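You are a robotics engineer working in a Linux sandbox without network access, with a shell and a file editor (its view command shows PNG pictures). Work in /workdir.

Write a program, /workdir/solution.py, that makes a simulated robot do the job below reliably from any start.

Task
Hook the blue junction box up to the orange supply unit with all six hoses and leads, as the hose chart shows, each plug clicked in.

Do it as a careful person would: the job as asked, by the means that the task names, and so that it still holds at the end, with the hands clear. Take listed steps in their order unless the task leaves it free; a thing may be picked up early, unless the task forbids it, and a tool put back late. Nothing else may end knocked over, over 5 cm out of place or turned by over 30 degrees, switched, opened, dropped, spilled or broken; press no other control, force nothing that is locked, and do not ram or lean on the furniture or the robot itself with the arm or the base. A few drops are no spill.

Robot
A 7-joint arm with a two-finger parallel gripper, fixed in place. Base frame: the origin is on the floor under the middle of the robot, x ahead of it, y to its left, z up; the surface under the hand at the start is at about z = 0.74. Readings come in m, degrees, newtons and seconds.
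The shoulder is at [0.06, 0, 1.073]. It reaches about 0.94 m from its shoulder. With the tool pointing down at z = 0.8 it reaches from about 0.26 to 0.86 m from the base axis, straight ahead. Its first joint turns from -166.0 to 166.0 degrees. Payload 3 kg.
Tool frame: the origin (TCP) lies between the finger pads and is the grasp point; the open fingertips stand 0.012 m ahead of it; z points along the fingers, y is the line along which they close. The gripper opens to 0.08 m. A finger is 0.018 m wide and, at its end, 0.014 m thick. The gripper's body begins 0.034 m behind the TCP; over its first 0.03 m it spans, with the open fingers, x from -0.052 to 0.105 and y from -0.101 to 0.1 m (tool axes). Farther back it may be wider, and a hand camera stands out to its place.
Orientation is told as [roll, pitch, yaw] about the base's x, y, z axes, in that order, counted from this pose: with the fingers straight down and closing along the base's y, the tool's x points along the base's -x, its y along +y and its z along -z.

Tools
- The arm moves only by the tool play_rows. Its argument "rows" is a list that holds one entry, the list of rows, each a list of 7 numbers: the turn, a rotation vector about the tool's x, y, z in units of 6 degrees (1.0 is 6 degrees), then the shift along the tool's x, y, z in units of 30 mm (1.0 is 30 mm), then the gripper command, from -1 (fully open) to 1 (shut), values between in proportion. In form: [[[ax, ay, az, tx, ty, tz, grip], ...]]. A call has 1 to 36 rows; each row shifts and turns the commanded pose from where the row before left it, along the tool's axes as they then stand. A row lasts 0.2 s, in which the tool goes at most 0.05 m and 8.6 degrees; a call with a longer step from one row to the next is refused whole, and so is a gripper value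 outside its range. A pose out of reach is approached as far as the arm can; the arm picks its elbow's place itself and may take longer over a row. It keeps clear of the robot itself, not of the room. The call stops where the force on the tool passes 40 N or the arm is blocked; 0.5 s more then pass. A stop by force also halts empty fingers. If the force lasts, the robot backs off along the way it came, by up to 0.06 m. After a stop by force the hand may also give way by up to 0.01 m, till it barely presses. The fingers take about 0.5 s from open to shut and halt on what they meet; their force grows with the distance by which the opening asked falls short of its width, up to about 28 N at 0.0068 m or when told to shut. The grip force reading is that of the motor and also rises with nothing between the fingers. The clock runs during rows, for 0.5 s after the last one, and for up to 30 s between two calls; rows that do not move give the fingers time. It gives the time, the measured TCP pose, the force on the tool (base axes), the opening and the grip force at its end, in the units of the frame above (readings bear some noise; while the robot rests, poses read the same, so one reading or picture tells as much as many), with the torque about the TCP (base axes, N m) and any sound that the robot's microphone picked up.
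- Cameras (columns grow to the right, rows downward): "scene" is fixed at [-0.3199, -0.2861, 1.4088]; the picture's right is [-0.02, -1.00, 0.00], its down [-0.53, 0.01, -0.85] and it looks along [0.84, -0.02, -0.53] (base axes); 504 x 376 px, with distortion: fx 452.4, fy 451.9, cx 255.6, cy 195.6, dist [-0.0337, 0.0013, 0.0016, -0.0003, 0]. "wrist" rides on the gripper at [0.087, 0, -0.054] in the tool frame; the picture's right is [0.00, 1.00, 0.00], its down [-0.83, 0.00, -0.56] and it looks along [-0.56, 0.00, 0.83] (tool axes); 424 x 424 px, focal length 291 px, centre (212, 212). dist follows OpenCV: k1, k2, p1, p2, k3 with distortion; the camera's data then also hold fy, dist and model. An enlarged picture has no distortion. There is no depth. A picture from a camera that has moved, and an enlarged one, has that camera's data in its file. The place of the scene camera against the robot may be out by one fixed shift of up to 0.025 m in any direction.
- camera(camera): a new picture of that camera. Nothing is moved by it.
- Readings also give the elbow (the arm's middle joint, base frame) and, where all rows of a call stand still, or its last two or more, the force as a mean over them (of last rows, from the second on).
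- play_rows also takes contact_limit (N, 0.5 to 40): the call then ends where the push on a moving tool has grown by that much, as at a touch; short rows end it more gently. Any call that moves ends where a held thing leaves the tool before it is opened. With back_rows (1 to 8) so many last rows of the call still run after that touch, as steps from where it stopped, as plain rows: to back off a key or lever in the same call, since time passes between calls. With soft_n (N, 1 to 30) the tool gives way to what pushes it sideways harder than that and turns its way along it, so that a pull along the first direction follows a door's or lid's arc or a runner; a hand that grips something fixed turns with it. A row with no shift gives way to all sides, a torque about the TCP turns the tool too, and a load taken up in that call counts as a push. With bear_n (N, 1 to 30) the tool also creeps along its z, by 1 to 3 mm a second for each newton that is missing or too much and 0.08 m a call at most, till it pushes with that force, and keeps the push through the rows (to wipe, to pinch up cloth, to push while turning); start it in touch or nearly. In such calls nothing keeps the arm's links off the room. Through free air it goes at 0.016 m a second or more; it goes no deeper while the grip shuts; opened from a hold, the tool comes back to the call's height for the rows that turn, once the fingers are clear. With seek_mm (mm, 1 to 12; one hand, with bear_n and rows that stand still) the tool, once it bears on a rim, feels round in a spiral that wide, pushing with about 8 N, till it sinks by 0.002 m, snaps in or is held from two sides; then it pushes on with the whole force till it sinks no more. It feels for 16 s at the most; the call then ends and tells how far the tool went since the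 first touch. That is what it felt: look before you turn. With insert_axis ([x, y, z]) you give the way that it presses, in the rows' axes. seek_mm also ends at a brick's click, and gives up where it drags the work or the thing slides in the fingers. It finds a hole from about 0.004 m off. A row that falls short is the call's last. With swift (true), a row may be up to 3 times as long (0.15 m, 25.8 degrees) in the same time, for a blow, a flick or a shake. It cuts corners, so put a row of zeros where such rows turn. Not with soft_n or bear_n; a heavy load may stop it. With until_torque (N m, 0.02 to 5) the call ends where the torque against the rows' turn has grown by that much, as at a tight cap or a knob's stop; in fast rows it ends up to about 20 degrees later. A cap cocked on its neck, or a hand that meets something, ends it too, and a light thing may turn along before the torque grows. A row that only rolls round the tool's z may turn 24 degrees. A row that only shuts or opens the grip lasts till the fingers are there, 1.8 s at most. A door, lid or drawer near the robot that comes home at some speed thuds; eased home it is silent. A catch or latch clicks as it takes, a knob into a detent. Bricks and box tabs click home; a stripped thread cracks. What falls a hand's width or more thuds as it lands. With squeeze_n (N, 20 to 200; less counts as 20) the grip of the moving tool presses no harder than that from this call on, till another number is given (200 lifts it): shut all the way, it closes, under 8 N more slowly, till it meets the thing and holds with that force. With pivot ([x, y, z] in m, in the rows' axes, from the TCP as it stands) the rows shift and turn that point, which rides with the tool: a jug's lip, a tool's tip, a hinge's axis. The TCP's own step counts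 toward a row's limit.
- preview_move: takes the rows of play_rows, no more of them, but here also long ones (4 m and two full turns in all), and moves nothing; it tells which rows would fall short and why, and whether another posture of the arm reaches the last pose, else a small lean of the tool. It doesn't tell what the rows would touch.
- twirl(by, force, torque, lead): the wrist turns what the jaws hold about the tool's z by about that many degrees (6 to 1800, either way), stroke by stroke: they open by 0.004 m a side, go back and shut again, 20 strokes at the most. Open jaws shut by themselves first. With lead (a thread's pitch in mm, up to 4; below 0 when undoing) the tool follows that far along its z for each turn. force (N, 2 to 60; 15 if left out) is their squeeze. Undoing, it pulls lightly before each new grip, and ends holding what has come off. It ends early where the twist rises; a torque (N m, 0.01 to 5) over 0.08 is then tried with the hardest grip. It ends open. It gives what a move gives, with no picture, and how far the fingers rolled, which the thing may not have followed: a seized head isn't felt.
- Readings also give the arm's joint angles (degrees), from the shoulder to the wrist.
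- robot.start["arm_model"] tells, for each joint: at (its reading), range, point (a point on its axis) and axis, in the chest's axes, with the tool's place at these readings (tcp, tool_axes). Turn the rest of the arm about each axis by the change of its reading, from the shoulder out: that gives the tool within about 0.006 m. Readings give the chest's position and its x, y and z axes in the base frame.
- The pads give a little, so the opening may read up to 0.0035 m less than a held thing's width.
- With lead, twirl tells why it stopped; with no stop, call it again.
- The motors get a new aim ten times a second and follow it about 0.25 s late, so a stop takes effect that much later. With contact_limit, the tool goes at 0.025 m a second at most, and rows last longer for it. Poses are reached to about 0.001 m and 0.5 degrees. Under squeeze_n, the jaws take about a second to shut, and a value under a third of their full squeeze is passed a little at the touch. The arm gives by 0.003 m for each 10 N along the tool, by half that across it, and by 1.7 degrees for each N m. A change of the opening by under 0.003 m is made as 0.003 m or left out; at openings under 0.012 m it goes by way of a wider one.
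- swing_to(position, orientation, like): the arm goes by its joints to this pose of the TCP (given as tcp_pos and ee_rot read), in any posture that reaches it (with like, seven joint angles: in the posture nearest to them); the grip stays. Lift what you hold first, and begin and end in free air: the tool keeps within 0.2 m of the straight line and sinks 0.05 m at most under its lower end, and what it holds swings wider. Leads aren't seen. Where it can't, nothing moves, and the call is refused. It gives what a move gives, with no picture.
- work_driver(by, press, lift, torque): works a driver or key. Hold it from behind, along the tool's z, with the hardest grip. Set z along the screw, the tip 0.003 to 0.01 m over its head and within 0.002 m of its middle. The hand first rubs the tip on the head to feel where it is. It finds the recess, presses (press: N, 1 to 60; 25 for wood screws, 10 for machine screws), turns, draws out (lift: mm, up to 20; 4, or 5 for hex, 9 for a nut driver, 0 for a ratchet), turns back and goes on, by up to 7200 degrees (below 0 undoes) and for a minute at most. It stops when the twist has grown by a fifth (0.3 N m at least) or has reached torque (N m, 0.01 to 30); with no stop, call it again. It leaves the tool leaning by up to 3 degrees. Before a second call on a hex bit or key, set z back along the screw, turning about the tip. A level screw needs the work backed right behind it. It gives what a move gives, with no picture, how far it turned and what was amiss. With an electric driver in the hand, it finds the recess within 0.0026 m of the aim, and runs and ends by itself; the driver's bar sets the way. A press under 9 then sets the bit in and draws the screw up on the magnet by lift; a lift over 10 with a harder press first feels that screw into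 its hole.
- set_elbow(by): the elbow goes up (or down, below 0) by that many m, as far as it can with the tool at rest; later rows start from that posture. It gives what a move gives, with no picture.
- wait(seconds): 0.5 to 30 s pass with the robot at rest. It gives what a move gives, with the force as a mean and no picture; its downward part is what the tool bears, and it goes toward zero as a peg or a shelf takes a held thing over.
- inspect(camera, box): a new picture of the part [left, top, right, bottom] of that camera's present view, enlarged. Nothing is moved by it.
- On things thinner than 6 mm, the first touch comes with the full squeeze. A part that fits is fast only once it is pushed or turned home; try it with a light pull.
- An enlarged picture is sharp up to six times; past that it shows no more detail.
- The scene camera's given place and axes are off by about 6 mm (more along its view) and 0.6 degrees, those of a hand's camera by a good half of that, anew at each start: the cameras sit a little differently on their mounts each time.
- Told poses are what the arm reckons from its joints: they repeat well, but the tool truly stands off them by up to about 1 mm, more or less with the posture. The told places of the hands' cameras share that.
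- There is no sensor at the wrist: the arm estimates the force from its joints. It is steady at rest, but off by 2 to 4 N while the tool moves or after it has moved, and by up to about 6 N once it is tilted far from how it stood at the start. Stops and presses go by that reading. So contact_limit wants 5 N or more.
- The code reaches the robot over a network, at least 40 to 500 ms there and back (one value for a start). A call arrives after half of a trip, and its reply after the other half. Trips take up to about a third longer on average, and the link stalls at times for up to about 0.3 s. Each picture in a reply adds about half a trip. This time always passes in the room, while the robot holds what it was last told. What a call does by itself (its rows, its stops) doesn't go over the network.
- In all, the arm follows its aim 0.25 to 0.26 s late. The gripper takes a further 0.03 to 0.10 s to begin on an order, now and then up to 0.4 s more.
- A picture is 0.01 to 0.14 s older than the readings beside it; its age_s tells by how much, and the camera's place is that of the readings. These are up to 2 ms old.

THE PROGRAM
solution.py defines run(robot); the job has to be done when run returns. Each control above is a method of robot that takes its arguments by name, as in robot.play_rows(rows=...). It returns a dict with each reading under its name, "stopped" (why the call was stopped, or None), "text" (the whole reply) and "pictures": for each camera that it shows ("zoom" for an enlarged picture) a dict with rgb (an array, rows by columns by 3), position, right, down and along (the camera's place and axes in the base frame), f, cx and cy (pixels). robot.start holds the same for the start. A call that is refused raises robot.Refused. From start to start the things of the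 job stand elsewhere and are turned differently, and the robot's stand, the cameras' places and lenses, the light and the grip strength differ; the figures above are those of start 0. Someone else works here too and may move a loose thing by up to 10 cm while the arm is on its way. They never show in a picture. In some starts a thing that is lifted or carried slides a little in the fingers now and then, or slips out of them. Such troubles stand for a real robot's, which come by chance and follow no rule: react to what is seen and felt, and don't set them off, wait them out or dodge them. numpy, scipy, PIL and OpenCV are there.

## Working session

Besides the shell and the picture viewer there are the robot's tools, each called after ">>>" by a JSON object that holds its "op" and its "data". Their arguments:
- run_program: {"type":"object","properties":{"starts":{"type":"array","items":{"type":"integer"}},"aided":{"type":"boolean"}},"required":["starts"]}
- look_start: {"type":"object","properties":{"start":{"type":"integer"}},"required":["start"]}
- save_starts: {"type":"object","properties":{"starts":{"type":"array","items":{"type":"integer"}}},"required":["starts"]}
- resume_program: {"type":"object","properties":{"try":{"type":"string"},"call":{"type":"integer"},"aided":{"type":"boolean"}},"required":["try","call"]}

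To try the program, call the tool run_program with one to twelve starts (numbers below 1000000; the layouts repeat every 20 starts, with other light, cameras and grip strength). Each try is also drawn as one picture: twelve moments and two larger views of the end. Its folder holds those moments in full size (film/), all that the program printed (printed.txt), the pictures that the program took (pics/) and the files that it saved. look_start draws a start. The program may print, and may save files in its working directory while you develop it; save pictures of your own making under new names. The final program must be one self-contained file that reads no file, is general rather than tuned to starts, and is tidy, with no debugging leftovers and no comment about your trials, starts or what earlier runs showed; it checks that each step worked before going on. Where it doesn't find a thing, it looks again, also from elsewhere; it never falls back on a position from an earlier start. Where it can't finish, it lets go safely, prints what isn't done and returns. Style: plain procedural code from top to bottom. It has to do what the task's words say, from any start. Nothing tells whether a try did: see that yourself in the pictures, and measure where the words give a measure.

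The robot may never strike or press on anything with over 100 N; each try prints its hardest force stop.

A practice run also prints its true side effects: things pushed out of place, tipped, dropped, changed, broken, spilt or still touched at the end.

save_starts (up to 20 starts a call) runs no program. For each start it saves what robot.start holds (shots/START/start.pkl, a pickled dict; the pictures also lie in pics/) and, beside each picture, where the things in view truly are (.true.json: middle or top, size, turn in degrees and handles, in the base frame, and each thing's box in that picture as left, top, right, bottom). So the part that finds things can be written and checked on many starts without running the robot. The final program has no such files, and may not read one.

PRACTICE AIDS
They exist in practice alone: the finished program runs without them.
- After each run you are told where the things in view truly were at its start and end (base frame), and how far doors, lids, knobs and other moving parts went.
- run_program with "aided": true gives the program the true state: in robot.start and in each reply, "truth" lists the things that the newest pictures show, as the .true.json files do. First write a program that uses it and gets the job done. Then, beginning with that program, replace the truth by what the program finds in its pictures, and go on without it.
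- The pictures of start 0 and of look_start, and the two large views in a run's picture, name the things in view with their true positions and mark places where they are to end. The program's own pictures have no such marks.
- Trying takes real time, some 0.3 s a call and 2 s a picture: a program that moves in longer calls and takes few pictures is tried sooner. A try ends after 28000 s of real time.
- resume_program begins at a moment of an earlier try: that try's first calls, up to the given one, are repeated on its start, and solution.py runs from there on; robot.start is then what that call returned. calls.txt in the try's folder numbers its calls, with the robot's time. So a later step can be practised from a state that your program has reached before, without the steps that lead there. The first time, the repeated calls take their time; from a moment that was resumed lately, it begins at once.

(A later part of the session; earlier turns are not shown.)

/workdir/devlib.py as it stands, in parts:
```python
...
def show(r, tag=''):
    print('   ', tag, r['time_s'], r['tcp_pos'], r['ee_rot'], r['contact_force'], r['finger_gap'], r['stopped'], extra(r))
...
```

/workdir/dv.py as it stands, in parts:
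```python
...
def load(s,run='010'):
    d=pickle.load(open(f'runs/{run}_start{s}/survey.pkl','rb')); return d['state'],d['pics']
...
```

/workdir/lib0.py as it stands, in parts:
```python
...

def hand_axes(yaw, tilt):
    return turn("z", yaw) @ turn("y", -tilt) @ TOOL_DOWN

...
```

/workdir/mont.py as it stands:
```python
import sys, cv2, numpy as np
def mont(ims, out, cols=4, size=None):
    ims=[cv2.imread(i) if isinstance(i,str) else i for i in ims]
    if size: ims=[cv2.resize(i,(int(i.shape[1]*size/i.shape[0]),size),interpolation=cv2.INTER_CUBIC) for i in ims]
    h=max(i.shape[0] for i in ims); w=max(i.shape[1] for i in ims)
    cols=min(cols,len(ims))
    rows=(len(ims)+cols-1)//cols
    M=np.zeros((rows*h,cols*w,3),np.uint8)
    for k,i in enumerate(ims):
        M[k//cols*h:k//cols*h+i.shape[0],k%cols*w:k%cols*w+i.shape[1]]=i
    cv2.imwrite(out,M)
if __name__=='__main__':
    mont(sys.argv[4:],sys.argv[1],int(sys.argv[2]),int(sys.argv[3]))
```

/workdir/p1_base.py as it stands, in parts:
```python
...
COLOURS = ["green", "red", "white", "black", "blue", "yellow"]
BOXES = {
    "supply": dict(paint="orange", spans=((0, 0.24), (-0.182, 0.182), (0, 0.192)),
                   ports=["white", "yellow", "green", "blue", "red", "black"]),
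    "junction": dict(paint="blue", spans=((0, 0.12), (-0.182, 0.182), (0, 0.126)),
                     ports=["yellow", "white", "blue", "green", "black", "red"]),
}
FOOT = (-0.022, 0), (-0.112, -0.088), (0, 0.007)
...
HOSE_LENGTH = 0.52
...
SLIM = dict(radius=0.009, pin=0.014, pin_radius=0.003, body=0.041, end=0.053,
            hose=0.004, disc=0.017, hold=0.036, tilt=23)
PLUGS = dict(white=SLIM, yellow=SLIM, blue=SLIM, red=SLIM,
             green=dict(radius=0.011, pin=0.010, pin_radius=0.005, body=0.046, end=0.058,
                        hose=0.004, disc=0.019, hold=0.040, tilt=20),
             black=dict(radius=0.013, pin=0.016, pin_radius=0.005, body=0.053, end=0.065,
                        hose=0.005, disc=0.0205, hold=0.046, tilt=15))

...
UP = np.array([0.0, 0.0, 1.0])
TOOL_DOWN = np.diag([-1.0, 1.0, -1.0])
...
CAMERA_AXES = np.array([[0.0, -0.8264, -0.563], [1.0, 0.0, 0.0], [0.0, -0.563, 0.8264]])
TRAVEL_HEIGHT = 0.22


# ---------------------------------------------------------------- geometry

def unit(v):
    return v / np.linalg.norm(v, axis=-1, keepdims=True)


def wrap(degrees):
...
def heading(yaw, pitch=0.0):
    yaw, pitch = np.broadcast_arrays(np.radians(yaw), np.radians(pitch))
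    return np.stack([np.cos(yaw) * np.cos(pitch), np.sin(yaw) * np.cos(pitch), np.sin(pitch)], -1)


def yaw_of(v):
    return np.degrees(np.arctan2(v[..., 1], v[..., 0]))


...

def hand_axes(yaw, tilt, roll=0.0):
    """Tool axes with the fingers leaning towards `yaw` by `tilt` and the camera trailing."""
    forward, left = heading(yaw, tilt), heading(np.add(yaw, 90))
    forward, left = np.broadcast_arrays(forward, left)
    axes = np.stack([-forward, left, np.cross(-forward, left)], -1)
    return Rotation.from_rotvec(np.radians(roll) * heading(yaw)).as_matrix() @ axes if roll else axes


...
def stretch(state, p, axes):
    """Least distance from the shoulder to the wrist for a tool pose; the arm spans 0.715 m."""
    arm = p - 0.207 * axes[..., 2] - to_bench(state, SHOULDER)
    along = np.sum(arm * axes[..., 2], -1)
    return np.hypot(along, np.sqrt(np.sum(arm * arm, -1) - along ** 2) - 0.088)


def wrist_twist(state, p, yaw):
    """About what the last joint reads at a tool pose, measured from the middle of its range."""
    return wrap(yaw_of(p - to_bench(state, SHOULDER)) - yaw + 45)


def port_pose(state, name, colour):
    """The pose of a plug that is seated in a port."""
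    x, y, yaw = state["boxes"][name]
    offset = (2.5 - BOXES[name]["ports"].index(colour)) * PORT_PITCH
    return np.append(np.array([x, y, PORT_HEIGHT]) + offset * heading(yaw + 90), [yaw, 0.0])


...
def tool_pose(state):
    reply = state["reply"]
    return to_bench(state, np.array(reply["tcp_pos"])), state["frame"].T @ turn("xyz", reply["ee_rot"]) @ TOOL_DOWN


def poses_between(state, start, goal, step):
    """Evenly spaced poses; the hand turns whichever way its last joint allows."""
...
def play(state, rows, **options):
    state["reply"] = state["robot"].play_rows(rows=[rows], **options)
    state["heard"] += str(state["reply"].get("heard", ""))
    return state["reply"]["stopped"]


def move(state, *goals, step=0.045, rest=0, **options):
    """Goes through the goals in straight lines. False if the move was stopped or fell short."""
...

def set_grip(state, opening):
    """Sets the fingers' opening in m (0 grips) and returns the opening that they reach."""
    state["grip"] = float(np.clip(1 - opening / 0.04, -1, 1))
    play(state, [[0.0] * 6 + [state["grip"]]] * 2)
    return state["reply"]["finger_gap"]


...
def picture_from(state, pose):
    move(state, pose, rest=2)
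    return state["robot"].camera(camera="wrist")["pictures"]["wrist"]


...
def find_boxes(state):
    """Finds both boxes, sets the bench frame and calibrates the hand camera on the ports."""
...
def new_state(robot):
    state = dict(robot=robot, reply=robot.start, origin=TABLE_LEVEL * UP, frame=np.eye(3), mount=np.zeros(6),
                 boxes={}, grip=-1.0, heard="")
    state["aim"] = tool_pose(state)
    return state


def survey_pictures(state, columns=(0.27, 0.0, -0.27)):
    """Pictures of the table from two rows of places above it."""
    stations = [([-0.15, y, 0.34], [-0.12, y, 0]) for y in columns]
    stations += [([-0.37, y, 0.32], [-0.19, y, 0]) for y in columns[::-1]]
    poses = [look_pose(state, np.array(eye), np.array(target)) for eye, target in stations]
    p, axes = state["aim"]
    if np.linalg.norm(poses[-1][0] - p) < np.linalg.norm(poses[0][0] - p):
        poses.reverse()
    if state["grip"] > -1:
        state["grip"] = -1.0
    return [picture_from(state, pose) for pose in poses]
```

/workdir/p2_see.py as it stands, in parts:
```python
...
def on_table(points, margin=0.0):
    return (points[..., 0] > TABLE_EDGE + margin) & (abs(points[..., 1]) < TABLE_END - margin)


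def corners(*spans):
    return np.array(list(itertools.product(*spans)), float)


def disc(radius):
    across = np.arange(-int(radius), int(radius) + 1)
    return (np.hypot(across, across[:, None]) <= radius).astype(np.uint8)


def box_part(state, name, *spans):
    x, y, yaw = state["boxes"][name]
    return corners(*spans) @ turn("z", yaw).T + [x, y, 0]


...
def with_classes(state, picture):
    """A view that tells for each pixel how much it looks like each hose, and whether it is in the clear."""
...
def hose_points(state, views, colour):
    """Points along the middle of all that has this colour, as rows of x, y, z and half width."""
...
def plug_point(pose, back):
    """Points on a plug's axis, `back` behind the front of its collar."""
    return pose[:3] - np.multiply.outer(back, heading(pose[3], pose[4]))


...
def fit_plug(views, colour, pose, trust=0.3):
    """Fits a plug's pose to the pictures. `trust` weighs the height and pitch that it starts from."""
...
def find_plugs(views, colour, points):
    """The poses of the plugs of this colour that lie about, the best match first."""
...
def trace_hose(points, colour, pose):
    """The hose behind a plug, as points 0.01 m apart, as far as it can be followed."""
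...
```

View /workdir/v/m.png

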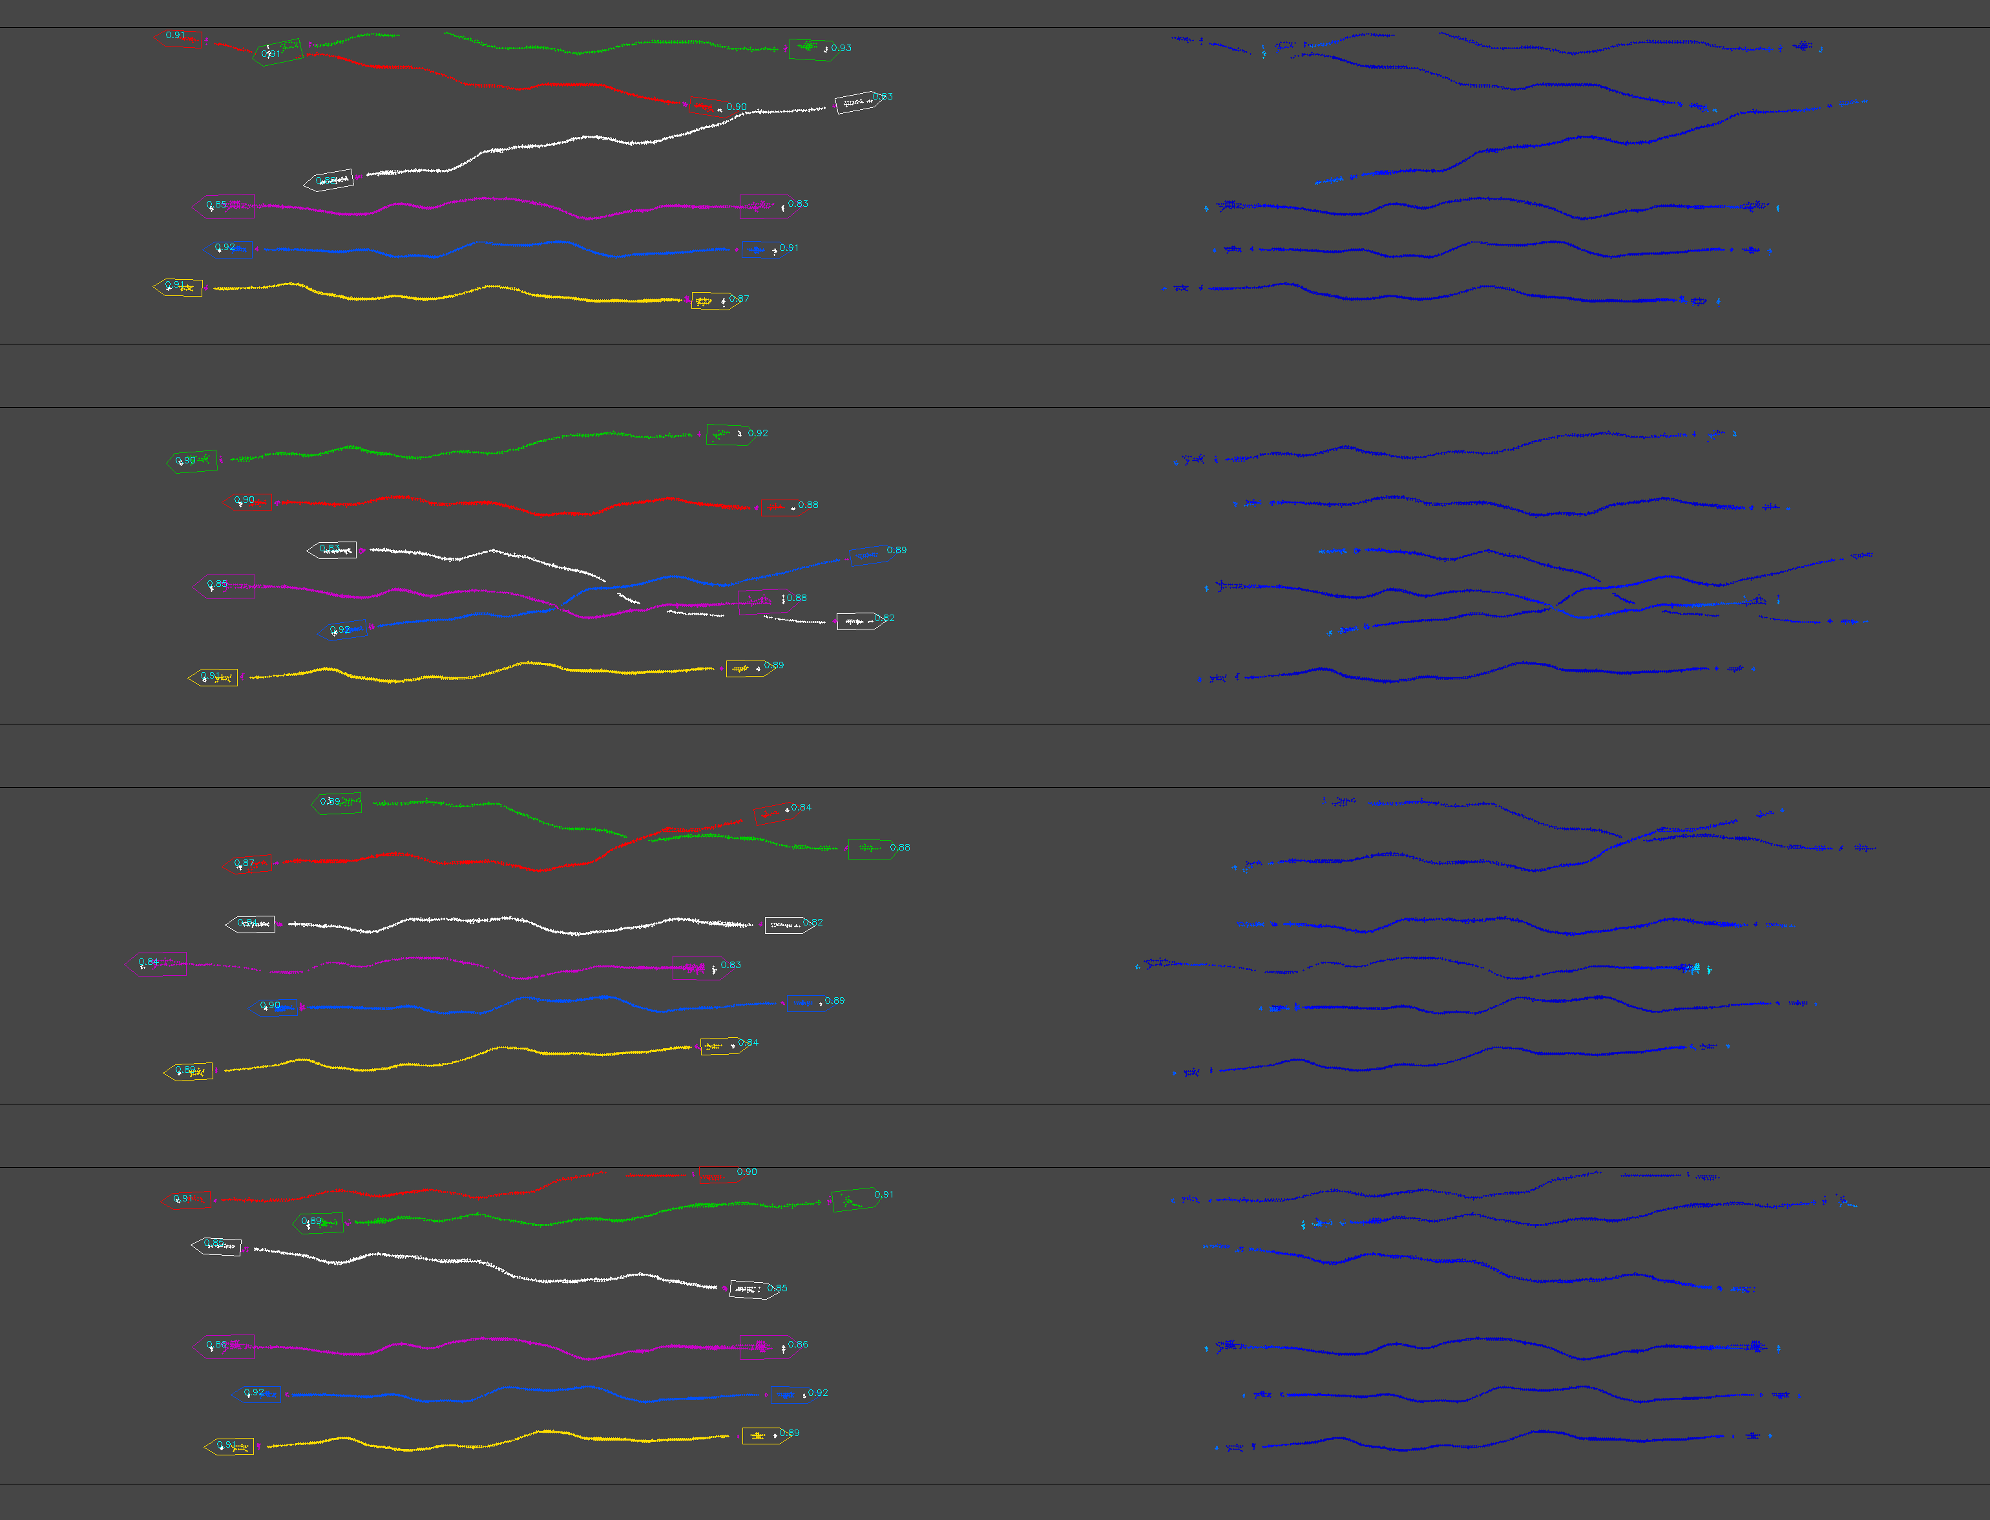

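```bash
cd /workdir; cat > p3_plan.py <<'E'


# ---------------------------------------------------------------- room for the hand

def hand_points(opening):
    """Points on the underside of the fingers and of the hand's body, in the tool frame."""
    fingers = [(x, side * (opening / 2 + share * thickness), z)
               for side in (-1, 1) for share in (0, 0.5, 1) for x in (-0.009, 0, 0.009)
               for z, thickness in ((0.012, 0.014), (0.004, 0.015), (-0.008, 0.019), (-0.02, 0.026))]
    across = np.linspace(-0.101, 0.101, 19)
    body = [corners((-0.02, 0, 0.02), across, (-0.034,)), corners((-0.028, 0.028), across[::3], (-0.06,)),
            corners((-0.0525, -0.036), (-0.016, 0, 0.016), (-0.045,)),
            corners((0.06, 0.08, 0.0996), (-0.014, 0, 0.014), (-0.0503,)), corners((0.114,), (-0.014, 0, 0.014), (-0.067,))]
    return np.array(fingers), np.concatenate(body)


def placed(points, p, axes):
    return p[..., None, :] + points @ np.swapaxes(axes, -1, -2)


def cells(points):
    index = np.clip(np.rint((points[..., :2] - MAP_CORNER) / CELL), 0, np.array(MAP_SHAPE) - 1).astype(int)
    return index[..., 0], index[..., 1]


def height_map(points, radius):
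    heights = np.zeros(MAP_SHAPE, np.float32)
    np.maximum.at(heights, cells(points), points[:, 2] + radius)
    return cv2.dilate(heights, disc(radius / CELL + 0.01))


def plug_map(colour, pose):
    size = PLUGS[colour]
    return np.maximum(height_map(plug_point(pose, np.arange(0.005, size["body"] - 0.003, CELL)), size["radius"]),
                      height_map(plug_point(pose, np.arange(0.004 - size["pin"], size["end"], CELL)), 0.005))


def box_map(state):
    heights = np.zeros(MAP_SHAPE, np.float32)
    for name, box in BOXES.items():
        for spans in (FOOT, box["spans"]):
            part = box_part(state, name, *spans)
            cv2.fillConvexPoly(heights, cv2.convexHull(np.column_stack(cells(part)[::-1]).astype(np.int32)), spans[2][1])
    return heights


def obstacles(state, scene, colours=COLOURS, coming=()):
    """Height maps for the fingers and for the hand's body, each with growing margins. They hold
    the boxes, the plugs that are in, the hoses of `colours` and the plugs of `coming` as they will be."""
    firm, soft = box_map(state), np.zeros(MAP_SHAPE, np.float32)
    for name, colour in state["seated"] | set(itertools.product(BOXES, coming)):
        firm = np.maximum(firm, plug_map(colour, port_pose(state, name, colour)))
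    for colour in colours:
        soft = np.maximum(soft, height_map(scene["points"][colour], PLUGS[colour]["hose"]))
    for plug in scene["plugs"]:
        if plug["colour"] in colours:
            firm = np.maximum(firm, plug_map(plug["colour"], plug["pose"]))
    yielded = np.minimum(soft, np.maximum(0.016, soft - 0.015))
    return [[cv2.dilate(np.maximum(firm, hoses), disc(margin / CELL)) for hoses in (soft, yielded)] for margin in MARGINS]


def overlap(heights, points):
    return np.max(heights[cells(points)] - points[..., 2], -1)


def room(state, maps, p, axes, opening):
    """How freely the hand fits at tool poses: from 0 to 1 as the margins allow, -1 if it clashes or can't reach."""
    parts = [placed(points, p, axes) for points in hand_points(opening)]
    depths = np.array([np.maximum(*map(overlap, layers, parts)) for layers in maps])
    reached = (stretch(state, p, axes) < 0.70) & (abs(wrist_twist(state, p, yaw_of(axes[..., 1]) - 90)) < 152)
    return np.where((depths[0] < 0.002) & reached, np.clip(1 - depths / 0.004, 0, 1).mean(0), -1)


def between_fingers(maps, p, axes, opening):
    """Whether closing the fingers would catch something that is in the maps."""
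    gap = corners((-0.009, 0, 0.009), np.linspace(-0.5, 0.5, 11) * opening, (0.012,))
    return overlap(maps[0][0], placed(gap, p, axes)) > 0.0035


# ---------------------------------------------------------------- planning

def plug_grip(colour, pose):
    """The hand's lean against the plug and its distance behind the collar: the camera has to stay
    above the table now, and the hand's front off the panel later."""
    tilt = np.minimum(PLUGS[colour]["tilt"], 26 - pose[..., 4])
    front = 0.0525 * np.cos(np.radians(tilt)) - 0.045 * np.sin(np.radians(tilt))
    return tilt, np.maximum(PLUGS[colour]["hold"], front + 0.004)


def holding(colour, pose, tilt, hold):
    """The tool pose that holds a plug at `pose`."""
    yaw, pitch = pose[..., 3], pose[..., 4]
    p = pose[..., :3] - hold[..., None] * heading(yaw, pitch) + PLUGS[colour]["rise"] * heading(yaw, pitch + 90)
    return p, hand_axes(yaw, tilt + pitch)


def plan_grasp(state, scene, plug, colours=COLOURS, coming=()):
    """The best opening for taking a plug by its body, or None if there is no room."""
    colour, size = plug["colour"], PLUGS[plug["colour"]]
    tilt, hold = plug_grip(colour, plug["pose"])
    p, axes = holding(colour, plug["pose"], tilt, hold)
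    maps = obstacles(state, scene, colours, coming)
    others = obstacles(state, scene, [other for other in colours if other != colour])
    options = [(float(room(state, maps, p, axes, opening)), opening) for opening in 2 * size["radius"] + np.array([0.007, 0.011, 0.015])
               if not between_fingers(others, p, axes, opening)]
    if hold > size["body"] + 0.001 or not options or max(options)[0] < 0:
        return None
    return max(options)[1]


def tip_depth(tilt):
    return 0.012 * np.cos(np.radians(tilt)) + 0.009 * np.sin(np.radians(tilt))


def plan_pinches(state, scene, plug):
    """Ways to take a plug's hose between the fingertips, the best first. The hand may stand
    askew to the hose, which lets it come closer to the panels."""
    colour, hose, radius = plug["colour"], plug["hose"], PLUGS[plug["colour"]]["hose"]
    maps, others = obstacles(state, scene), obstacles(state, scene, [other for other in COLOURS if other != colour])
    steps, flips, tilts = corners(range(2, len(hose) - 1), (0, 180), (8, 16, 25)).reshape(-1, 3).T
    steps = steps.astype(int)
    pinches = []
    for skew in (0, 20, -20, 35, -35, 48, -48, 58, -58, 65, -65):
        opening = min(0.08, 2 * (radius + 0.005 + 0.009 * abs(np.sin(np.radians(skew)))) / np.cos(np.radians(skew)))
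        yaws = yaw_of(hose[steps - 1] - hose[steps + 1]) + skew + flips
        axes = hand_axes(yaws, tilts)
        p = hose[steps] * [1, 1, 0] + np.outer(np.maximum(hose[steps, 2] - radius - 0.002, 0) + 0.001 + tip_depth(tilts), UP)
        free = np.where(between_fingers(others, p, axes, opening), -1, room(state, maps, p, axes, opening))
        cost = 0.2 * steps + 0.004 * abs(skew) + 0.01 * tilts + 0.001 * flips - free
        pinches += [dict(cost=cost[k], step=steps[k], p=p[k], yaw=yaws[k], tilt=tilts[k], flip=flips[k], opening=opening)
                    for k in np.flatnonzero(free >= 0)]
    return sorted(pinches, key=lambda pinch: pinch["cost"])


def bend_length(start, start_way, end, end_way):
    """About how much hose it takes to leave `start` and arrive at `end` in the given directions."""
    chord = end - start
    bends = [np.arccos(np.clip(np.sum(unit(chord) * way, -1), -1, 1)) for way in (start_way, end_way)]
    return np.linalg.norm(chord, axis=-1) + sum(0.05 * (bend - np.sin(bend)) for bend in bends)


def slack(state, colour, point, way, behind):
    """The hose to spare if its point `behind` the loose plug were at `point`, leaving along `way`."""
    for name in BOXES:
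        if (name, colour) in state["seated"]:
            port = port_pose(state, name, colour)
            return HOSE_LENGTH - behind - bend_length(point, way, plug_point(port, PLUGS[colour]["end"]), heading(port[3]))
    return np.full(np.shape(point)[:-1], HOSE_LENGTH)


def plan_place(state, scene, plug, pinch, coming):
    """Where to lay a pinched plug so that it can be taken by its body: (cost, tool pose), or None."""
    colour, size, hose = plug["colour"], PLUGS[plug["colour"]], plug["hose"]
    maps = obstacles(state, scene, [other for other in COLOURS if other != colour], coming)
    reach = size["end"] + 0.01 * pinch["step"]
    x, y, yaw = corners(np.arange(-0.33, -0.02, 0.006), plug["pose"][1] + np.arange(-0.18, 0.181, 0.012),
                        plug["pose"][3] + np.arange(-110, 111, 10)).T
    poses = np.column_stack([x, y, np.full(len(x), size["radius"]), yaw, 0 * x])
    pinched = poses[:, :3] - reach * heading(yaw)
    anchor = min(pinch["step"] + 22, len(hose) - 1)
    spare = 0.01 * (anchor - pinch["step"]) - bend_length(pinched, -heading(yaw), hose[anchor], unit(hose[anchor] - hose[anchor - 1]))
    cost = (5 * np.linalg.norm(pinched - pinch["p"], axis=1) + 0.006 * abs(yaw - plug["pose"][3]) + 6 * abs(spare)
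            + 20 * np.maximum(-0.02 - spare, 0))
    line = poses[:, None, :3] - np.arange(-size["pin"], size["end"] + 0.04, 0.006)[:, None] * heading(yaw)[:, None]
    under = maps[2][0][cells(line)] > 0
    cost += 0.8 * under.any(1)
    keep = (~under[:, :int((size["pin"] + size["body"]) / 0.006) + 1].any(1) & on_table(line, 0.02).all(1)
            & (slack(state, colour, pinched, -heading(yaw), 0.01 * pinch["step"]) > 0))
    keep = np.flatnonzero(keep)[np.argsort(cost[keep])[:5000]]
    poses, pinched, cost = poses[keep], pinched[keep], cost[keep]
    free = room(state, maps, *holding(colour, poses, *plug_grip(colour, poses)), 2 * size["radius"] + 0.008)
    p, axes = pinched * [1, 1, 0] + (tip_depth(pinch["tilt"]) + 0.002) * UP, hand_axes(poses[:, 3] + pinch["flip"], pinch["tilt"])
    fits = room(state, obstacles(state, scene, []), p, axes, 0.02) > 0.7
    cost = np.where((free >= 0) & fits, cost - 3 * free, np.inf)
    if not np.isfinite(cost).any():
        return None
    best = cost.argmin()
    return cost[best], (p[best], axes[best]), poses[best]


def plan_pull(state, scene, plug, pinch):
    """Where to put a pinched part of a hose to get it out into the open: a tool pose, or None."""
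    shifts = corners(np.arange(-0.13, 0.061, 0.01), np.arange(-0.06, 0.061, 0.02), (0,))
    p = pinch["p"] + shifts
    axes = np.broadcast_to(hand_axes(pinch["yaw"], pinch["tilt"]), (len(p), 3, 3))
    maps = obstacles(state, scene, [other for other in COLOURS if other != plug["colour"]])
    spare = slack(state, plug["colour"], p, -heading(pinch["yaw"] + pinch["flip"]), 0.01 * pinch["step"])
    cost = (10 * abs(p[:, 0] + 0.13) + 4 * abs(shifts[:, 1]) + 30 * abs(np.linalg.norm(shifts, axis=1) - 0.08)
            - room(state, maps, p, axes, 0.02) * 0.4 + 30 * np.maximum(0.02 - spare, 0))
    cost[(room(state, obstacles(state, scene, []), p, axes, 0.02) < 0) | ~on_table(p, 0.03)] = np.inf
    return (p[cost.argmin()], axes[0]) if np.isfinite(cost).any() else None


def plan_rake(state, scene, plug):
    """A tool pose that sets one open finger down between the panel and the hose, or None."""
    points = np.concatenate([plug_point(plug["pose"], np.array([0.02, 0.035])), plug["hose"]])
    maps = obstacles(state, scene, [])
    others = obstacles(state, scene, [other for other in COLOURS if other != plug["colour"]])
    options = []
    for (k, point), side in itertools.product(enumerate(points), (-1, 1)):
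        axes = hand_axes(side * 15, 27)
        edge = axes @ [0.009, -side * 0.044, 0.012]
        p = np.array([-RAKE_BERTH, point[1] - edge[1], 0.001 - edge[2]])
        hooked = p[0] + edge[0] - point[0]
        if point[0] > -0.06 and room(state, maps[:1], p - [0.002, 0, 0], axes, 0.08) >= 0:
            p[0] -= max(hooked - 0.014, 0)
            free = room(state, others, p - [0.002, 0, 0], axes, 0.08) >= 0
            options.append((0.04 * k + 150 * max(0.008 - hooked, 0) - 0.5 * free, k, p, axes))
    return min(options, key=lambda option: option[0])[2:] if options else None
E
cat > p4_act.py <<'E'


# ---------------------------------------------------------------- looking over the table

def read_table(state, views):
    """The hoses and the loose plugs that the views show."""
    scene = dict(views=views, points={colour: hose_points(state, views, colour) for colour in COLOURS}, plugs=[])
    for colour, points in scene["points"].items():
        found = [pose for match, pose in find_plugs(views, colour, points) if match > 0.62]
        for pose in found[:len(open_ports(state, colour))]:
            scene["plugs"].append(dict(colour=colour, pose=pose, hose=trace_hose(points, colour, pose)))
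    for plug in scene["plugs"]:
        plug["pose"] = settled(scene, plug["colour"], plug["pose"])
    return scene


def settled(scene, colour, pose):
    """A plug that nothing holds up lies level on the table."""
    size = PLUGS[colour]
    line = plug_point(pose, np.arange(0, size["end"] + 0.03, 0.005))
    middle = plug_point(pose, 0.03)
    others = np.concatenate([points[points[:, 3] > 0.003] for other, points in scene["points"].items() if other != colour])
    others = others[cdist(others[:, :2], line[:int(size["end"] / 0.005) + 2, :2]).min(1) > 0.006]
    alone = not np.any(cdist(others[:, :2], line[:, :2]) < 0.006)
    if alone and middle[2] < size["radius"] + 0.005 and abs(pose[4]) < 9 or middle[2] < size["radius"] + 0.001:
        return np.array([pose[0], pose[1], size["radius"] - 0.0005, pose[3], 0])
    return pose


def open_ports(state, colour):
    return [name for name in BOXES if (name, colour) not in state["seated"]]


def survey(state):
    set_grip(state, 0.08)
    rise(state)
    views = [with_classes(state, picture) for picture in survey_pictures(state)]
    return read_table(state, views)


# ---------------------------------------------------------------- handling

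def shifted(pose, x=0.0, y=0.0, z=0.0):
    return pose[0] + [x, y, z], pose[1]


def rise(state, height=TRAVEL_HEIGHT):
    p, axes = state["aim"]
    if p[2] < height:
        move(state, (np.array([p[0] - 0.015 * (p[0] > -0.13), p[1], height]), axes))


def kept_off_panels(poses, reach):
    """The poses, drawn back so that neither the hand nor what juts `reach` ahead of it meets the boxes."""
    body = hand_points(0.0)[1]
    clear = []
    for p, axes in poses:
        front = max(placed(body, p, axes)[:, 0].max(), p[0] + reach * unit(np.cross(axes[:, 1], UP))[0])
        clear.append(shifted((p, axes), x=-max(front + 0.012, 0)))
    return clear


def carry(state, goal, reach, height):
    """Lifts what the hand holds and takes it to above the goal."""
    start = state["aim"]
    lifted, above = [shifted(pose, z=max(height - pose[0][2], 0)) for pose in (start, goal)]
    path = poses_between(state, start, lifted, 0.02) + poses_between(state, lifted, above, 0.025)
    return move(state, *kept_off_panels(path, reach))


def approach(state, pose, height):
    """Brings the hand from above to `height` over a pose."""
    rise(state)
    return travel(state, shifted(pose, z=TRAVEL_HEIGHT - pose[0][2])) and move(state, shifted(pose, x=-0.004, z=height), rest=2)


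def lower(state, pose):
    """Lowers the hand gently onto a pose and returns how far above it the hand came to rest."""
    if move(state, shifted(pose, z=0.03)):
        move(state, pose, step=0.004, contact_limit=8)
    return tool_pose(state)[0][2] - pose[0][2]


def wrist_view(state):
    return with_classes(state, state["robot"].camera(camera="wrist")["pictures"]["wrist"])


def look_closely(state, scene, plug):
    """Looks at a plug from two sides and returns it as it lies now, or None if it is gone."""
    colour = plug["colour"]
    pose = holding(colour, plug["pose"], *plug_grip(colour, plug["pose"]))
    maps = obstacles(state, scene)
    above = shifted(pose, z=0.09)
    left = heading(plug["pose"][3] + 90) * np.sign(np.sin(np.radians(plug["pose"][3])) or 1)
    aside = shifted(above, *(0.08 * left + 0.03 * heading(plug["pose"][3]) * (pose[0][0] < -0.15) + 0.02 * UP))
    if not approach(state, aside, 0):
        return None
    views = [wrist_view(state)]
    if not move(state, shifted(above, x=-0.004), rest=2):
        return None
    views.append(wrist_view(state))
    fitted, match = fit_plug(views, colour, plug["pose"], trust=1.0)
    NOTE("close", colour, fitted, match, "was", plug["pose"])
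    if match < 0.6 or np.linalg.norm(fitted[:3] - plug["pose"][:3]) > 0.012:
        return None
    return dict(plug, pose=settled(scene, colour, fitted))


def lay_down(state, pose):
    """Lowers what the hand holds towards a pose, lets go and draws the hand up."""
    lower(state, pose)
    set_grip(state, state["reply"]["finger_gap"] + 0.012)
    move(state, shifted(state["aim"], z=0.04), step=0.02)


def seat(state, colour, pose):
    """Pushes the held plug into its port, where the tool would be at `pose`. True if it clicked home."""
    def short():
        return (pose[0] - tool_pose(state)[0]) @ inward

    pin, inward = PLUGS[colour]["pin"], unit(np.cross(pose[1][:, 1], UP))
    state["heard"] = ""
    move(state, (pose[0] - (pin + 0.008) * inward, pose[1]), step=0.02, rest=1)
    NOTE("before", state["reply"]["contact_force"], state["reply"]["finger_gap"])
    move(state, (pose[0] + 0.004 * inward, pose[1]), step=0.002, contact_limit=8)
    NOTE("touch", short(), state["reply"]["contact_force"], state["heard"])
    if short() > pin - 0.004:
        play(state, [[0.0] * 6 + [state["grip"]]] * 10, bear_n=24, seek_mm=7, insert_axis=(pose[1].T @ inward).tolist())
        state["aim"] = tool_pose(state)
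        NOTE("seek", tool_pose(state)[0] - pose[0], state["reply"]["contact_force"], state["heard"])
    if "snap" not in state["heard"] and short() < pin - 0.004:
        move(state, (state["aim"][0] + (short() + 0.010) * inward, pose[1]), step=0.0012, contact_limit=24)
        NOTE("push", tool_pose(state)[0] - pose[0], state["reply"]["contact_force"], state["heard"])
    return "snap" in state["heard"]


def connect(state, scene, plug, name):
    """Takes a plug by its body and clicks it into its port on a box."""
    colour, size = plug["colour"], PLUGS[plug["colour"]]
    plug = look_closely(state, scene, plug)
    opening = plug and plan_grasp(state, dict(scene, plugs=[plug]), plug)
    if not opening:
        return False
    tilt, hold = plug_grip(colour, plug["pose"])
    grasp = holding(colour, plug["pose"], tilt, hold)
    set_grip(state, opening)
    above = lower(state, grasp)
    gap = set_grip(state, 0) if above < 0.004 else 0
    NOTE("grasp", above, gap, opening, tilt, hold)
    if abs(gap - 2 * size["radius"] + 0.002) > 0.003:
        set_grip(state, opening)
        return False
    port = port_pose(state, name, colour)
    seated = holding(colour, port, tilt, hold)
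    seated = seated[0] + max(above, 0) * UP, seated[1]
    for roll in (0, 5, -5, 10, -10, 15, -15):
        rolled = Rotation.from_rotvec(np.radians(roll) * heading(port[3])).as_matrix()
        pose = port[:3] + rolled @ (seated[0] - port[:3]), rolled @ seated[1]
        if stretch(state, *pose) < 0.70:
            break
    before = shifted(pose, x=-size["pin"] - 0.012)
    if carry(state, before, hold + size["pin"], CARRY_HEIGHT) and move(state, before, step=0.02) and seat(state, colour, pose):
        state["seated"].add((name, colour))
        p, axes = tool_pose(state)
        move(state, shifted(state["aim"], x=-0.5 * max((state["aim"][0] - p)[0], 0)))
        set_grip(state, 2 * size["radius"] + 0.012)
        move(state, (state["aim"][0] - 0.04 * axes[:, 2], axes), step=0.02)
        return True
    if state["reply"]["finger_gap"] > 0.003:
        move(state, shifted(state["aim"], x=-0.025), step=0.01)
        carry(state, grasp, hold + size["pin"], CARRY_HEIGHT)
        lay_down(state, grasp)
    return False


def shift_hose(state, plug, pinch, goal):
    """Pinches a hose and lays it down at the goal."""
    pose = pinch["p"], hand_axes(pinch["yaw"], pinch["tilt"])
    if not approach(state, pose, 0.07):
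        return False
    set_grip(state, pinch["opening"])
    above = lower(state, pose)
    gap = set_grip(state, 0) if above < 0.004 else 0
    NOTE("pinch", above, gap)
    if gap < 0.002:
        set_grip(state, pinch["opening"])
        return False
    reach = (PLUGS[plug["colour"]]["end"] + 0.01 * pinch["step"] + 0.008) * (pinch["flip"] == 0 and pinch["step"] <= 5)
    carry(state, goal, reach, 0.045)
    lay_down(state, goal)
    return True


def rake(state, pose):
    """Draws a hose away from the panel with one finger."""
    if approach(state, pose, 0.05):
        above = lower(state, pose)
        NOTE("rake", above, state["reply"]["contact_force"])
        move(state, shifted(state["aim"], x=-0.045), step=0.004)
        NOTE("raked", state["reply"]["contact_force"])


def clear_plug(state, scene, plug, coming):
    """Moves a plug that can't be taken where it lies towards a better place. False if no way is seen."""
    pinches = plan_pinches(state, scene, plug)
    places = []
    for flip in (0, 180):
        for pinch in [pinch for pinch in pinches if pinch["flip"] == flip and pinch["step"] <= 5][:1]:
            place = plan_place(state, scene, plug, pinch, coming)
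            places += [(pinch["cost"] + place[0], pinch, place[1], place[2])] if place else []
    if places:
        cost, pinch, goal, target = min(places, key=lambda place: place[0])
        NOTE("relocate", plug["colour"], plug["pose"], pinch, "to", target, cost, show=(pinch, goal, target))
        shift_hose(state, plug, pinch, goal)
        return True
    goal = plan_pull(state, scene, plug, pinches[0]) if pinches and pinches[0]["step"] <= 12 else None
    hook = None if goal else plan_rake(state, scene, plug)
    if hook:
        NOTE("rake", plug["colour"], plug["pose"], hook[0], show=(None, hook, None))
        rake(state, hook)
        return True
    goal = goal or pinches and plan_pull(state, scene, plug, pinches[0])
    if goal:
        NOTE("pull", plug["colour"], plug["pose"], pinches[0], "to", goal[0], show=(pinches[0], goal, None))
        shift_hose(state, plug, pinches[0], goal)
    return bool(goal)


# ---------------------------------------------------------------- the job

def order_of_work(state, scene):
    """A hose that is begun comes first, then those near the panels and those with the least to spare."""
    def rank(colour):
        span = np.linalg.norm(np.subtract(*(port_pose(state, name, colour)[:2] for name in BOXES)))
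        points = scene["points"][colour]
        return len(open_ports(state, colour)) - 0.9 * span - (points[:, 0].mean() if len(points) else -0.4)

    return sorted((colour for colour in COLOURS if open_ports(state, colour)), key=rank)


def next_ends(state, scene, colour):
    """The loose plugs of a hose, each with its box; first comes the one that drags the other least."""
    plugs = sorted((plug for plug in scene["plugs"] if plug["colour"] == colour), key=lambda plug: -plug["pose"][1])
    names = open_ports(state, colour)
    if len(plugs) < len(names):
        return [(plug, names[int(plug["pose"][1] < 0)]) for plug in plugs]
    ends = list(zip(plugs, names))
    drags = [np.linalg.norm(port_pose(state, name, colour)[:2] - other["hose"][0, :2]) for name, other in zip(names, plugs[::-1])]
    return [ends[k] for k in np.argsort(drags)]


def take_step(state, scene):
    order = order_of_work(state, scene)
    NOTE("order", order)
    for k, colour in reversed(list(enumerate(order))[1:]):
        for plug, _ in next_ends(state, scene, colour):
            if not plan_grasp(state, scene, plug, [], order[:k]) and clear_plug(state, scene, plug, order[:k]):
                return True
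    for colour in order:
        for plug, name in next_ends(state, scene, colour):
            if plan_grasp(state, scene, plug):
                NOTE("connect", colour, name, plug["pose"], show=(None, holding(colour, plug["pose"], *plug_grip(colour, plug["pose"])), None))
                NOTE("result", connect(state, scene, plug, name))
                return True
            if clear_plug(state, scene, plug, []):
                return True
    return False


def run(robot):
    state = new_state(robot)
    if not find_boxes(state):
        print("Not done: the two boxes were not found.")
        return
    for _ in range(MAX_STEPS):
        scene = survey(state)
        SCENE(state, scene)
        if len(state["seated"]) == 12 or not take_step(state, scene):
            break
    print("seated", len(state["seated"]))
E
cat > p9_dev.py <<'E'


import pickle, os, time
np.set_printoptions(precision=4, suppress=True, linewidth=200)
PAL = np.array([[0,200,0],[0,0,255],[255,255,255],[200,0,200],[255,80,0],[0,220,255]], float)
DEV = dict(n=0, step=0, log=[])
def top_px(p): return np.stack([(0.5-p[...,1])*1000, (0.03-p[...,0])*1000], -1)
def draw_plug_top(im, c, pose, col):
    z=PLUGS[c]; l=heading(pose[3]+90)*z['radius']; a,b=plug_point(pose,0.0),plug_point(pose,z['body'])
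    cv2.polylines(im,[top_px(np.array([a+l,b+l,b-l,a-l,plug_point(pose,-z['pin'])])).astype(np.int32)],True,col,1)
def SCENE(state, scene):
    DEV['step'] += 1; DEV['state'] = state
    im=np.full((400,1000,3),70,np.uint8)
    for x in (0,-0.35): cv2.line(im,(0,int((0.03-x)*1000)),(5000,int((0.03-x)*1000)),(0,0,0),1)
    for k,c in enumerate(COLOURS):
        for p in scene['points'][c]: cv2.circle(im,tuple(top_px(p).astype(int).tolist()),1,tuple(PAL[k]),-1)
    for p in scene['plugs']: draw_plug_top(im,p['colour'],p['pose'],tuple(PAL[COLOURS.index(p['colour'])]))
    for n,c in state['seated']: draw_plug_top(im,c,port_pose(state,n,c),tuple(PAL[COLOURS.index(c)]))
    cv2.putText(im,str(DEV['step']),(3,22),0,0.8,(255,255,0),2)
    DEV['im']=im; cv2.imwrite('top%02d.png'%DEV['step'],im)
    pickle.dump(dict(state={k:v for k,v in state.items() if k!='robot'},scene={k:v for k,v in scene.items() if k!='views'},n=DEV['n']),open('scene%02d.pkl'%DEV['step'],'wb'))
    print('--- step',DEV['step'],'call',DEV['n'],'t',state['reply']['time_s'],'plugs',len(scene['plugs']),'seated',len(state['seated']))
def NOTE(*a, show=None):
    def f(v):
        if isinstance(v,dict): return ' '.join('%s=%s'%(k,f(x)) for k,x in v.items())
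        return '%.4g'%v if isinstance(v,(float,np.floating)) else str(v)
    print(' ',' '.join(map(f,a)))
    if show:
        im=DEV['im']; pinch,goal,target=show
        for pose,g,col in ([((pinch['p'],hand_axes(pinch['yaw'],pinch['tilt'])),pinch['opening'],(255,255,0))] if pinch else [])+[(goal,0.08 if a[0]=='rake' else 0.02,(120,200,255))]:
            for pts in hand_points(g):
                for p in placed(pts,*pose): cv2.circle(im,tuple(top_px(p).astype(int).tolist()),1,col,-1)
        if target is not None: draw_plug_top(im,a[1],target,(120,200,255))
        cv2.putText(im,'%s %s'%a[:2],(50,22),0,0.7,(255,255,0),2); cv2.imwrite('top%02d.png'%DEV['step'],im)
class Logged:
    def __init__(s,r): s.r=r; s.start=r.start; s.Refused=r.Refused; DEV['log'].append(('start',{},r.start))
    def __getattr__(s,name):
        def call(**k):
            DEV['n']+=1
            try: out=getattr(s.r,name)(**k)
            except s.Refused as e:
                print('  REFUSED',DEV['n'],name,e); DEV['log'].append((name,k,str(e))); raise
            DEV['log'].append((name,k,out))
            if out.get('stopped') and not ('contact_limit' in k and 'limit' in str(out['stopped'])): print('  STOP',DEV['n'],name,out['stopped'],out.get('contact_force'),out.get('joint angles'))
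            if out.get('heard'): print('  HEARD',DEV['n'],out['heard'])
            return out
        return call
_run=run
def run(robot):
    t=time.time()
    try: _run(Logged(robot))
    finally:
        pickle.dump(DEV['log'],open('log.pkl','wb')); print('real',time.time()-t)
E
python3 - <<'E'
s=open('p1_base.py').read()
s=s.replace('''TRAVEL_HEIGHT = 0.22
''','''TRAVEL_HEIGHT = 0.22
CARRY_HEIGHT = 0.105
RAKE_BERTH = 0.0325
MAX_STEPS = 6

# Height maps of the table, and the margins by which they are grown.
CELL, MAP_CORNER, MAP_SHAPE = 0.002, np.array([-0.52, -0.76]), (340, 760)
MARGINS = (0.002, 0.004, 0.006, 0.010)
''')
s=s.replace("hold=0.036, tilt=23)","hold=0.036, rise=0.007, tilt=23)").replace("hold=0.040, tilt=20)","hold=0.040, rise=0.005, tilt=20)").replace("hold=0.046, tilt=15)","hold=0.046, rise=0.003, tilt=15)")
s=s.replace('''def hand_axes(yaw, tilt, roll=0.0):''','''def hand_axes(yaw, tilt):''').replace('''    axes = np.stack([-forward, left, np.cross(-forward, left)], -1)
    return Rotation.from_rotvec(np.radians(roll) * heading(yaw)).as_matrix() @ axes if roll else axes
''','''    return np.stack([-forward, left, np.cross(-forward, left)], -1)
''')
s=s.replace('''boxes={}, grip=-1.0, heard="")''','''boxes={}, seated=set(), grip=-1.0, heard="")''')
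s=s.replace('''    if state["grip"] > -1:
        state["grip"] = -1.0
''','')
s=s.replace('''def set_grip(''','''def travel(state, goal):
    """A move through free air with an empty hand; goes by the joints where the straight way is barred."""
    if move(state, goal, rest=2):
        return True
    p, axes = state["origin"] + state["frame"] @ goal[0], state["frame"] @ goal[1]
    try:
        state["reply"] = state["robot"].swing_to(
            position=p.tolist(), orientation=Rotation.from_matrix(axes @ TOOL_DOWN).as_euler("xyz", degrees=True).tolist())
    except state["robot"].Refused:
        return False
    state["aim"] = tool_pose(state)
    return move(state, goal, rest=2)


def set_grip(''')
s=s.replace('''    move(state, pose, rest=2)
    return state["robot"].camera''','''    travel(state, pose)
    return state["robot"].camera''')
open('p1_base.py','w').write(s)
E
cat > build.sh <<'E'
#!/bin/bash
cd /workdir; cat p1_base.py p2_see.py p3_plan.py p4_act.py p9_dev.py > sol.py; cp sol.py solution.py
E
./build.sh; cat > e2.py <<'E'
import os,sys
from dv import *
import sol
os.chdir('v')
for fn in ('connect','shift_hose','rake'): setattr(sol,fn,lambda *a:True)
ims=[]
for s in map(int,sys.argv[1:]):
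    os.chdir('..'); st,pics=load(s); os.chdir('v'); st['seated']=set()
    t=time.time(); sc=read_table(st,[with_classes(st,p) for p in pics]); SCENE(st,sc); t1=time.time()
    take_step(st,sc); print(s,t1-t,time.time()-t1); ims.append(DEV['im'])
mont(ims,'m.png',2)
E
sed -i '/^SC=1400/,$d' dv.py; python3 e2.py 20 2 3 5 27 9 11 12 15 18
```

```text
--- step 1 call 0 t 46.9 plugs 12 seated 0
  order ['green', 'red', 'white', 'black', 'blue', 'yellow']
  relocate white [ -0.0797  -0.415    0.0085 280.8977   0.    ] cost=0.3524 step=2 p=[-0.0917 -0.3433  0.0193] yaw=59.05 tilt=25 flip=180 opening=0.03458 to [ -0.126   -0.427    0.009  260.8977  -0.    ] -2.351
20 1.7407281398773193 1.0403120517730713
--- step 2 call 0 t 46.6 plugs 12 seated 0
  order ['red', 'green', 'white', 'black', 'blue', 'yellow']
  relocate white [ -0.1371  -0.2981   0.0085 265.787    0.    ] cost=0.31 step=2 p=[-0.1313 -0.2255  0.0171] yaw=-78.49 tilt=8 flip=0 opening=0.02571 to [ -0.126   -0.3221   0.009  265.787   -0.    ] -2.408
2 1.4995465278625488 1.062178611755371
--- step 3 call 0 t 35.6 plugs 12 seated 0
  order ['green', 'white', 'red', 'black', 'blue', 'yellow']
  relocate white [ -0.2419  -0.2118   0.0114 222.242   -1.4253] cost=0.1709 step=2 p=[-0.1878 -0.163   0.0217] yaw=-107.2 tilt=8 flip=0 opening=0.03458 to [ -0.096   -0.2478   0.009  302.242   -0.    ] -2.032
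3 1.619288682937622 1.0924251079559326
--- step 4 call 0 t 40.2 plugs 12 seated 0
  order ['green', 'red', 'white', 'black', 'blue', 'yellow']
  relocate red [-0.1054  0.2908  0.0085 90.515   0.    ] cost=0.23 step=2 p=[-0.1054  0.2179  0.0142] yaw=87.4 tilt=8 flip=0 opening=0.018 to [ -0.168    0.2788   0.009  120.515   -0.    ] -2.45
5 1.7212977409362793 1.0580008029937744
--- step 5 call 0 t 45.7 plugs 12 seated 0
  order ['green', 'red', 'white', 'black', 'blue', 'yellow']
  relocate black [-0.2053  0.3232  0.0252 98.5923 20.4992] cost=0.06 step=2 p=[-0.198   0.2438  0.0144] yaw=102.9 tilt=8 flip=0 opening=0.02784 to [-0.18    0.3352  0.013  88.5923 -0.    ] -2.773
27 1.5727369785308838 0.9699525833129883
--- step 6 call 0 t 39.4 plugs 12 seated 0
  order ['green', 'red', 'white', 'black', 'blue', 'yellow']
  relocate white [-0.1523  0.2872  0.0085 91.5019  0.    ] cost=0.06 step=2 p=[-0.1519  0.2144  0.0174] yaw=106.1 tilt=8 flip=0 opening=0.02571 to [ -0.15     0.3112   0.009  101.5019  -0.    ] -2.53
9 1.5707511901855469 1.0513355731964111
--- step 7 call 0 t 47.1 plugs 12 seated 0
  order ['green', 'red', 'white', 'black', 'blue', 'yellow']
  relocate blue [-0.1429  0.3993  0.0085 78.067   0.    ] cost=0.06 step=2 p=[-0.158   0.3279  0.0142] yaw=97.97 tilt=8 flip=0 opening=0.02571 to [ -0.204    0.3993   0.009  108.067   -0.    ] -2.619
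11 1.6259374618530273 0.9370720386505127
--- step 8 call 0 t 48.8 plugs 12 seated 0
  order ['green', 'white', 'red', 'black', 'blue', 'yellow']
  relocate white [ -0.1387  -0.2485   0.0085 271.9709   0.    ] cost=0.23 step=2 p=[-0.1403 -0.1756  0.0164] yaw=-92.36 tilt=8 flip=0 opening=0.018 to [ -0.09    -0.2485   0.009  301.9709  -0.    ] -2.44
12 1.6104393005371094 1.0502150058746338
--- step 9 call 0 t 40.7 plugs 12 seated 0
  order ['green', 'red', 'white', 'black', 'blue', 'yellow']
  rake black [-0.0343  0.1502  0.0125 67.3753  0.    ] [-0.0369  0.0886  0.0158]
15 1.711155891418457 0.27539634704589844
--- step 10 call 0 t 46.3 plugs 12 seated 0
  order ['green', 'white', 'red', 'black', 'blue', 'yellow']
  relocate red [ -0.1005  -0.3914   0.0085 272.219    0.    ] cost=0.32 step=2 p=[-0.1025 -0.3185  0.0168] yaw=66.79 tilt=16 flip=180 opening=0.02571 to [ -0.144   -0.3914   0.009  272.219   -0.    ] -2.44
18 1.529550552368164 1.0319461822509766
```

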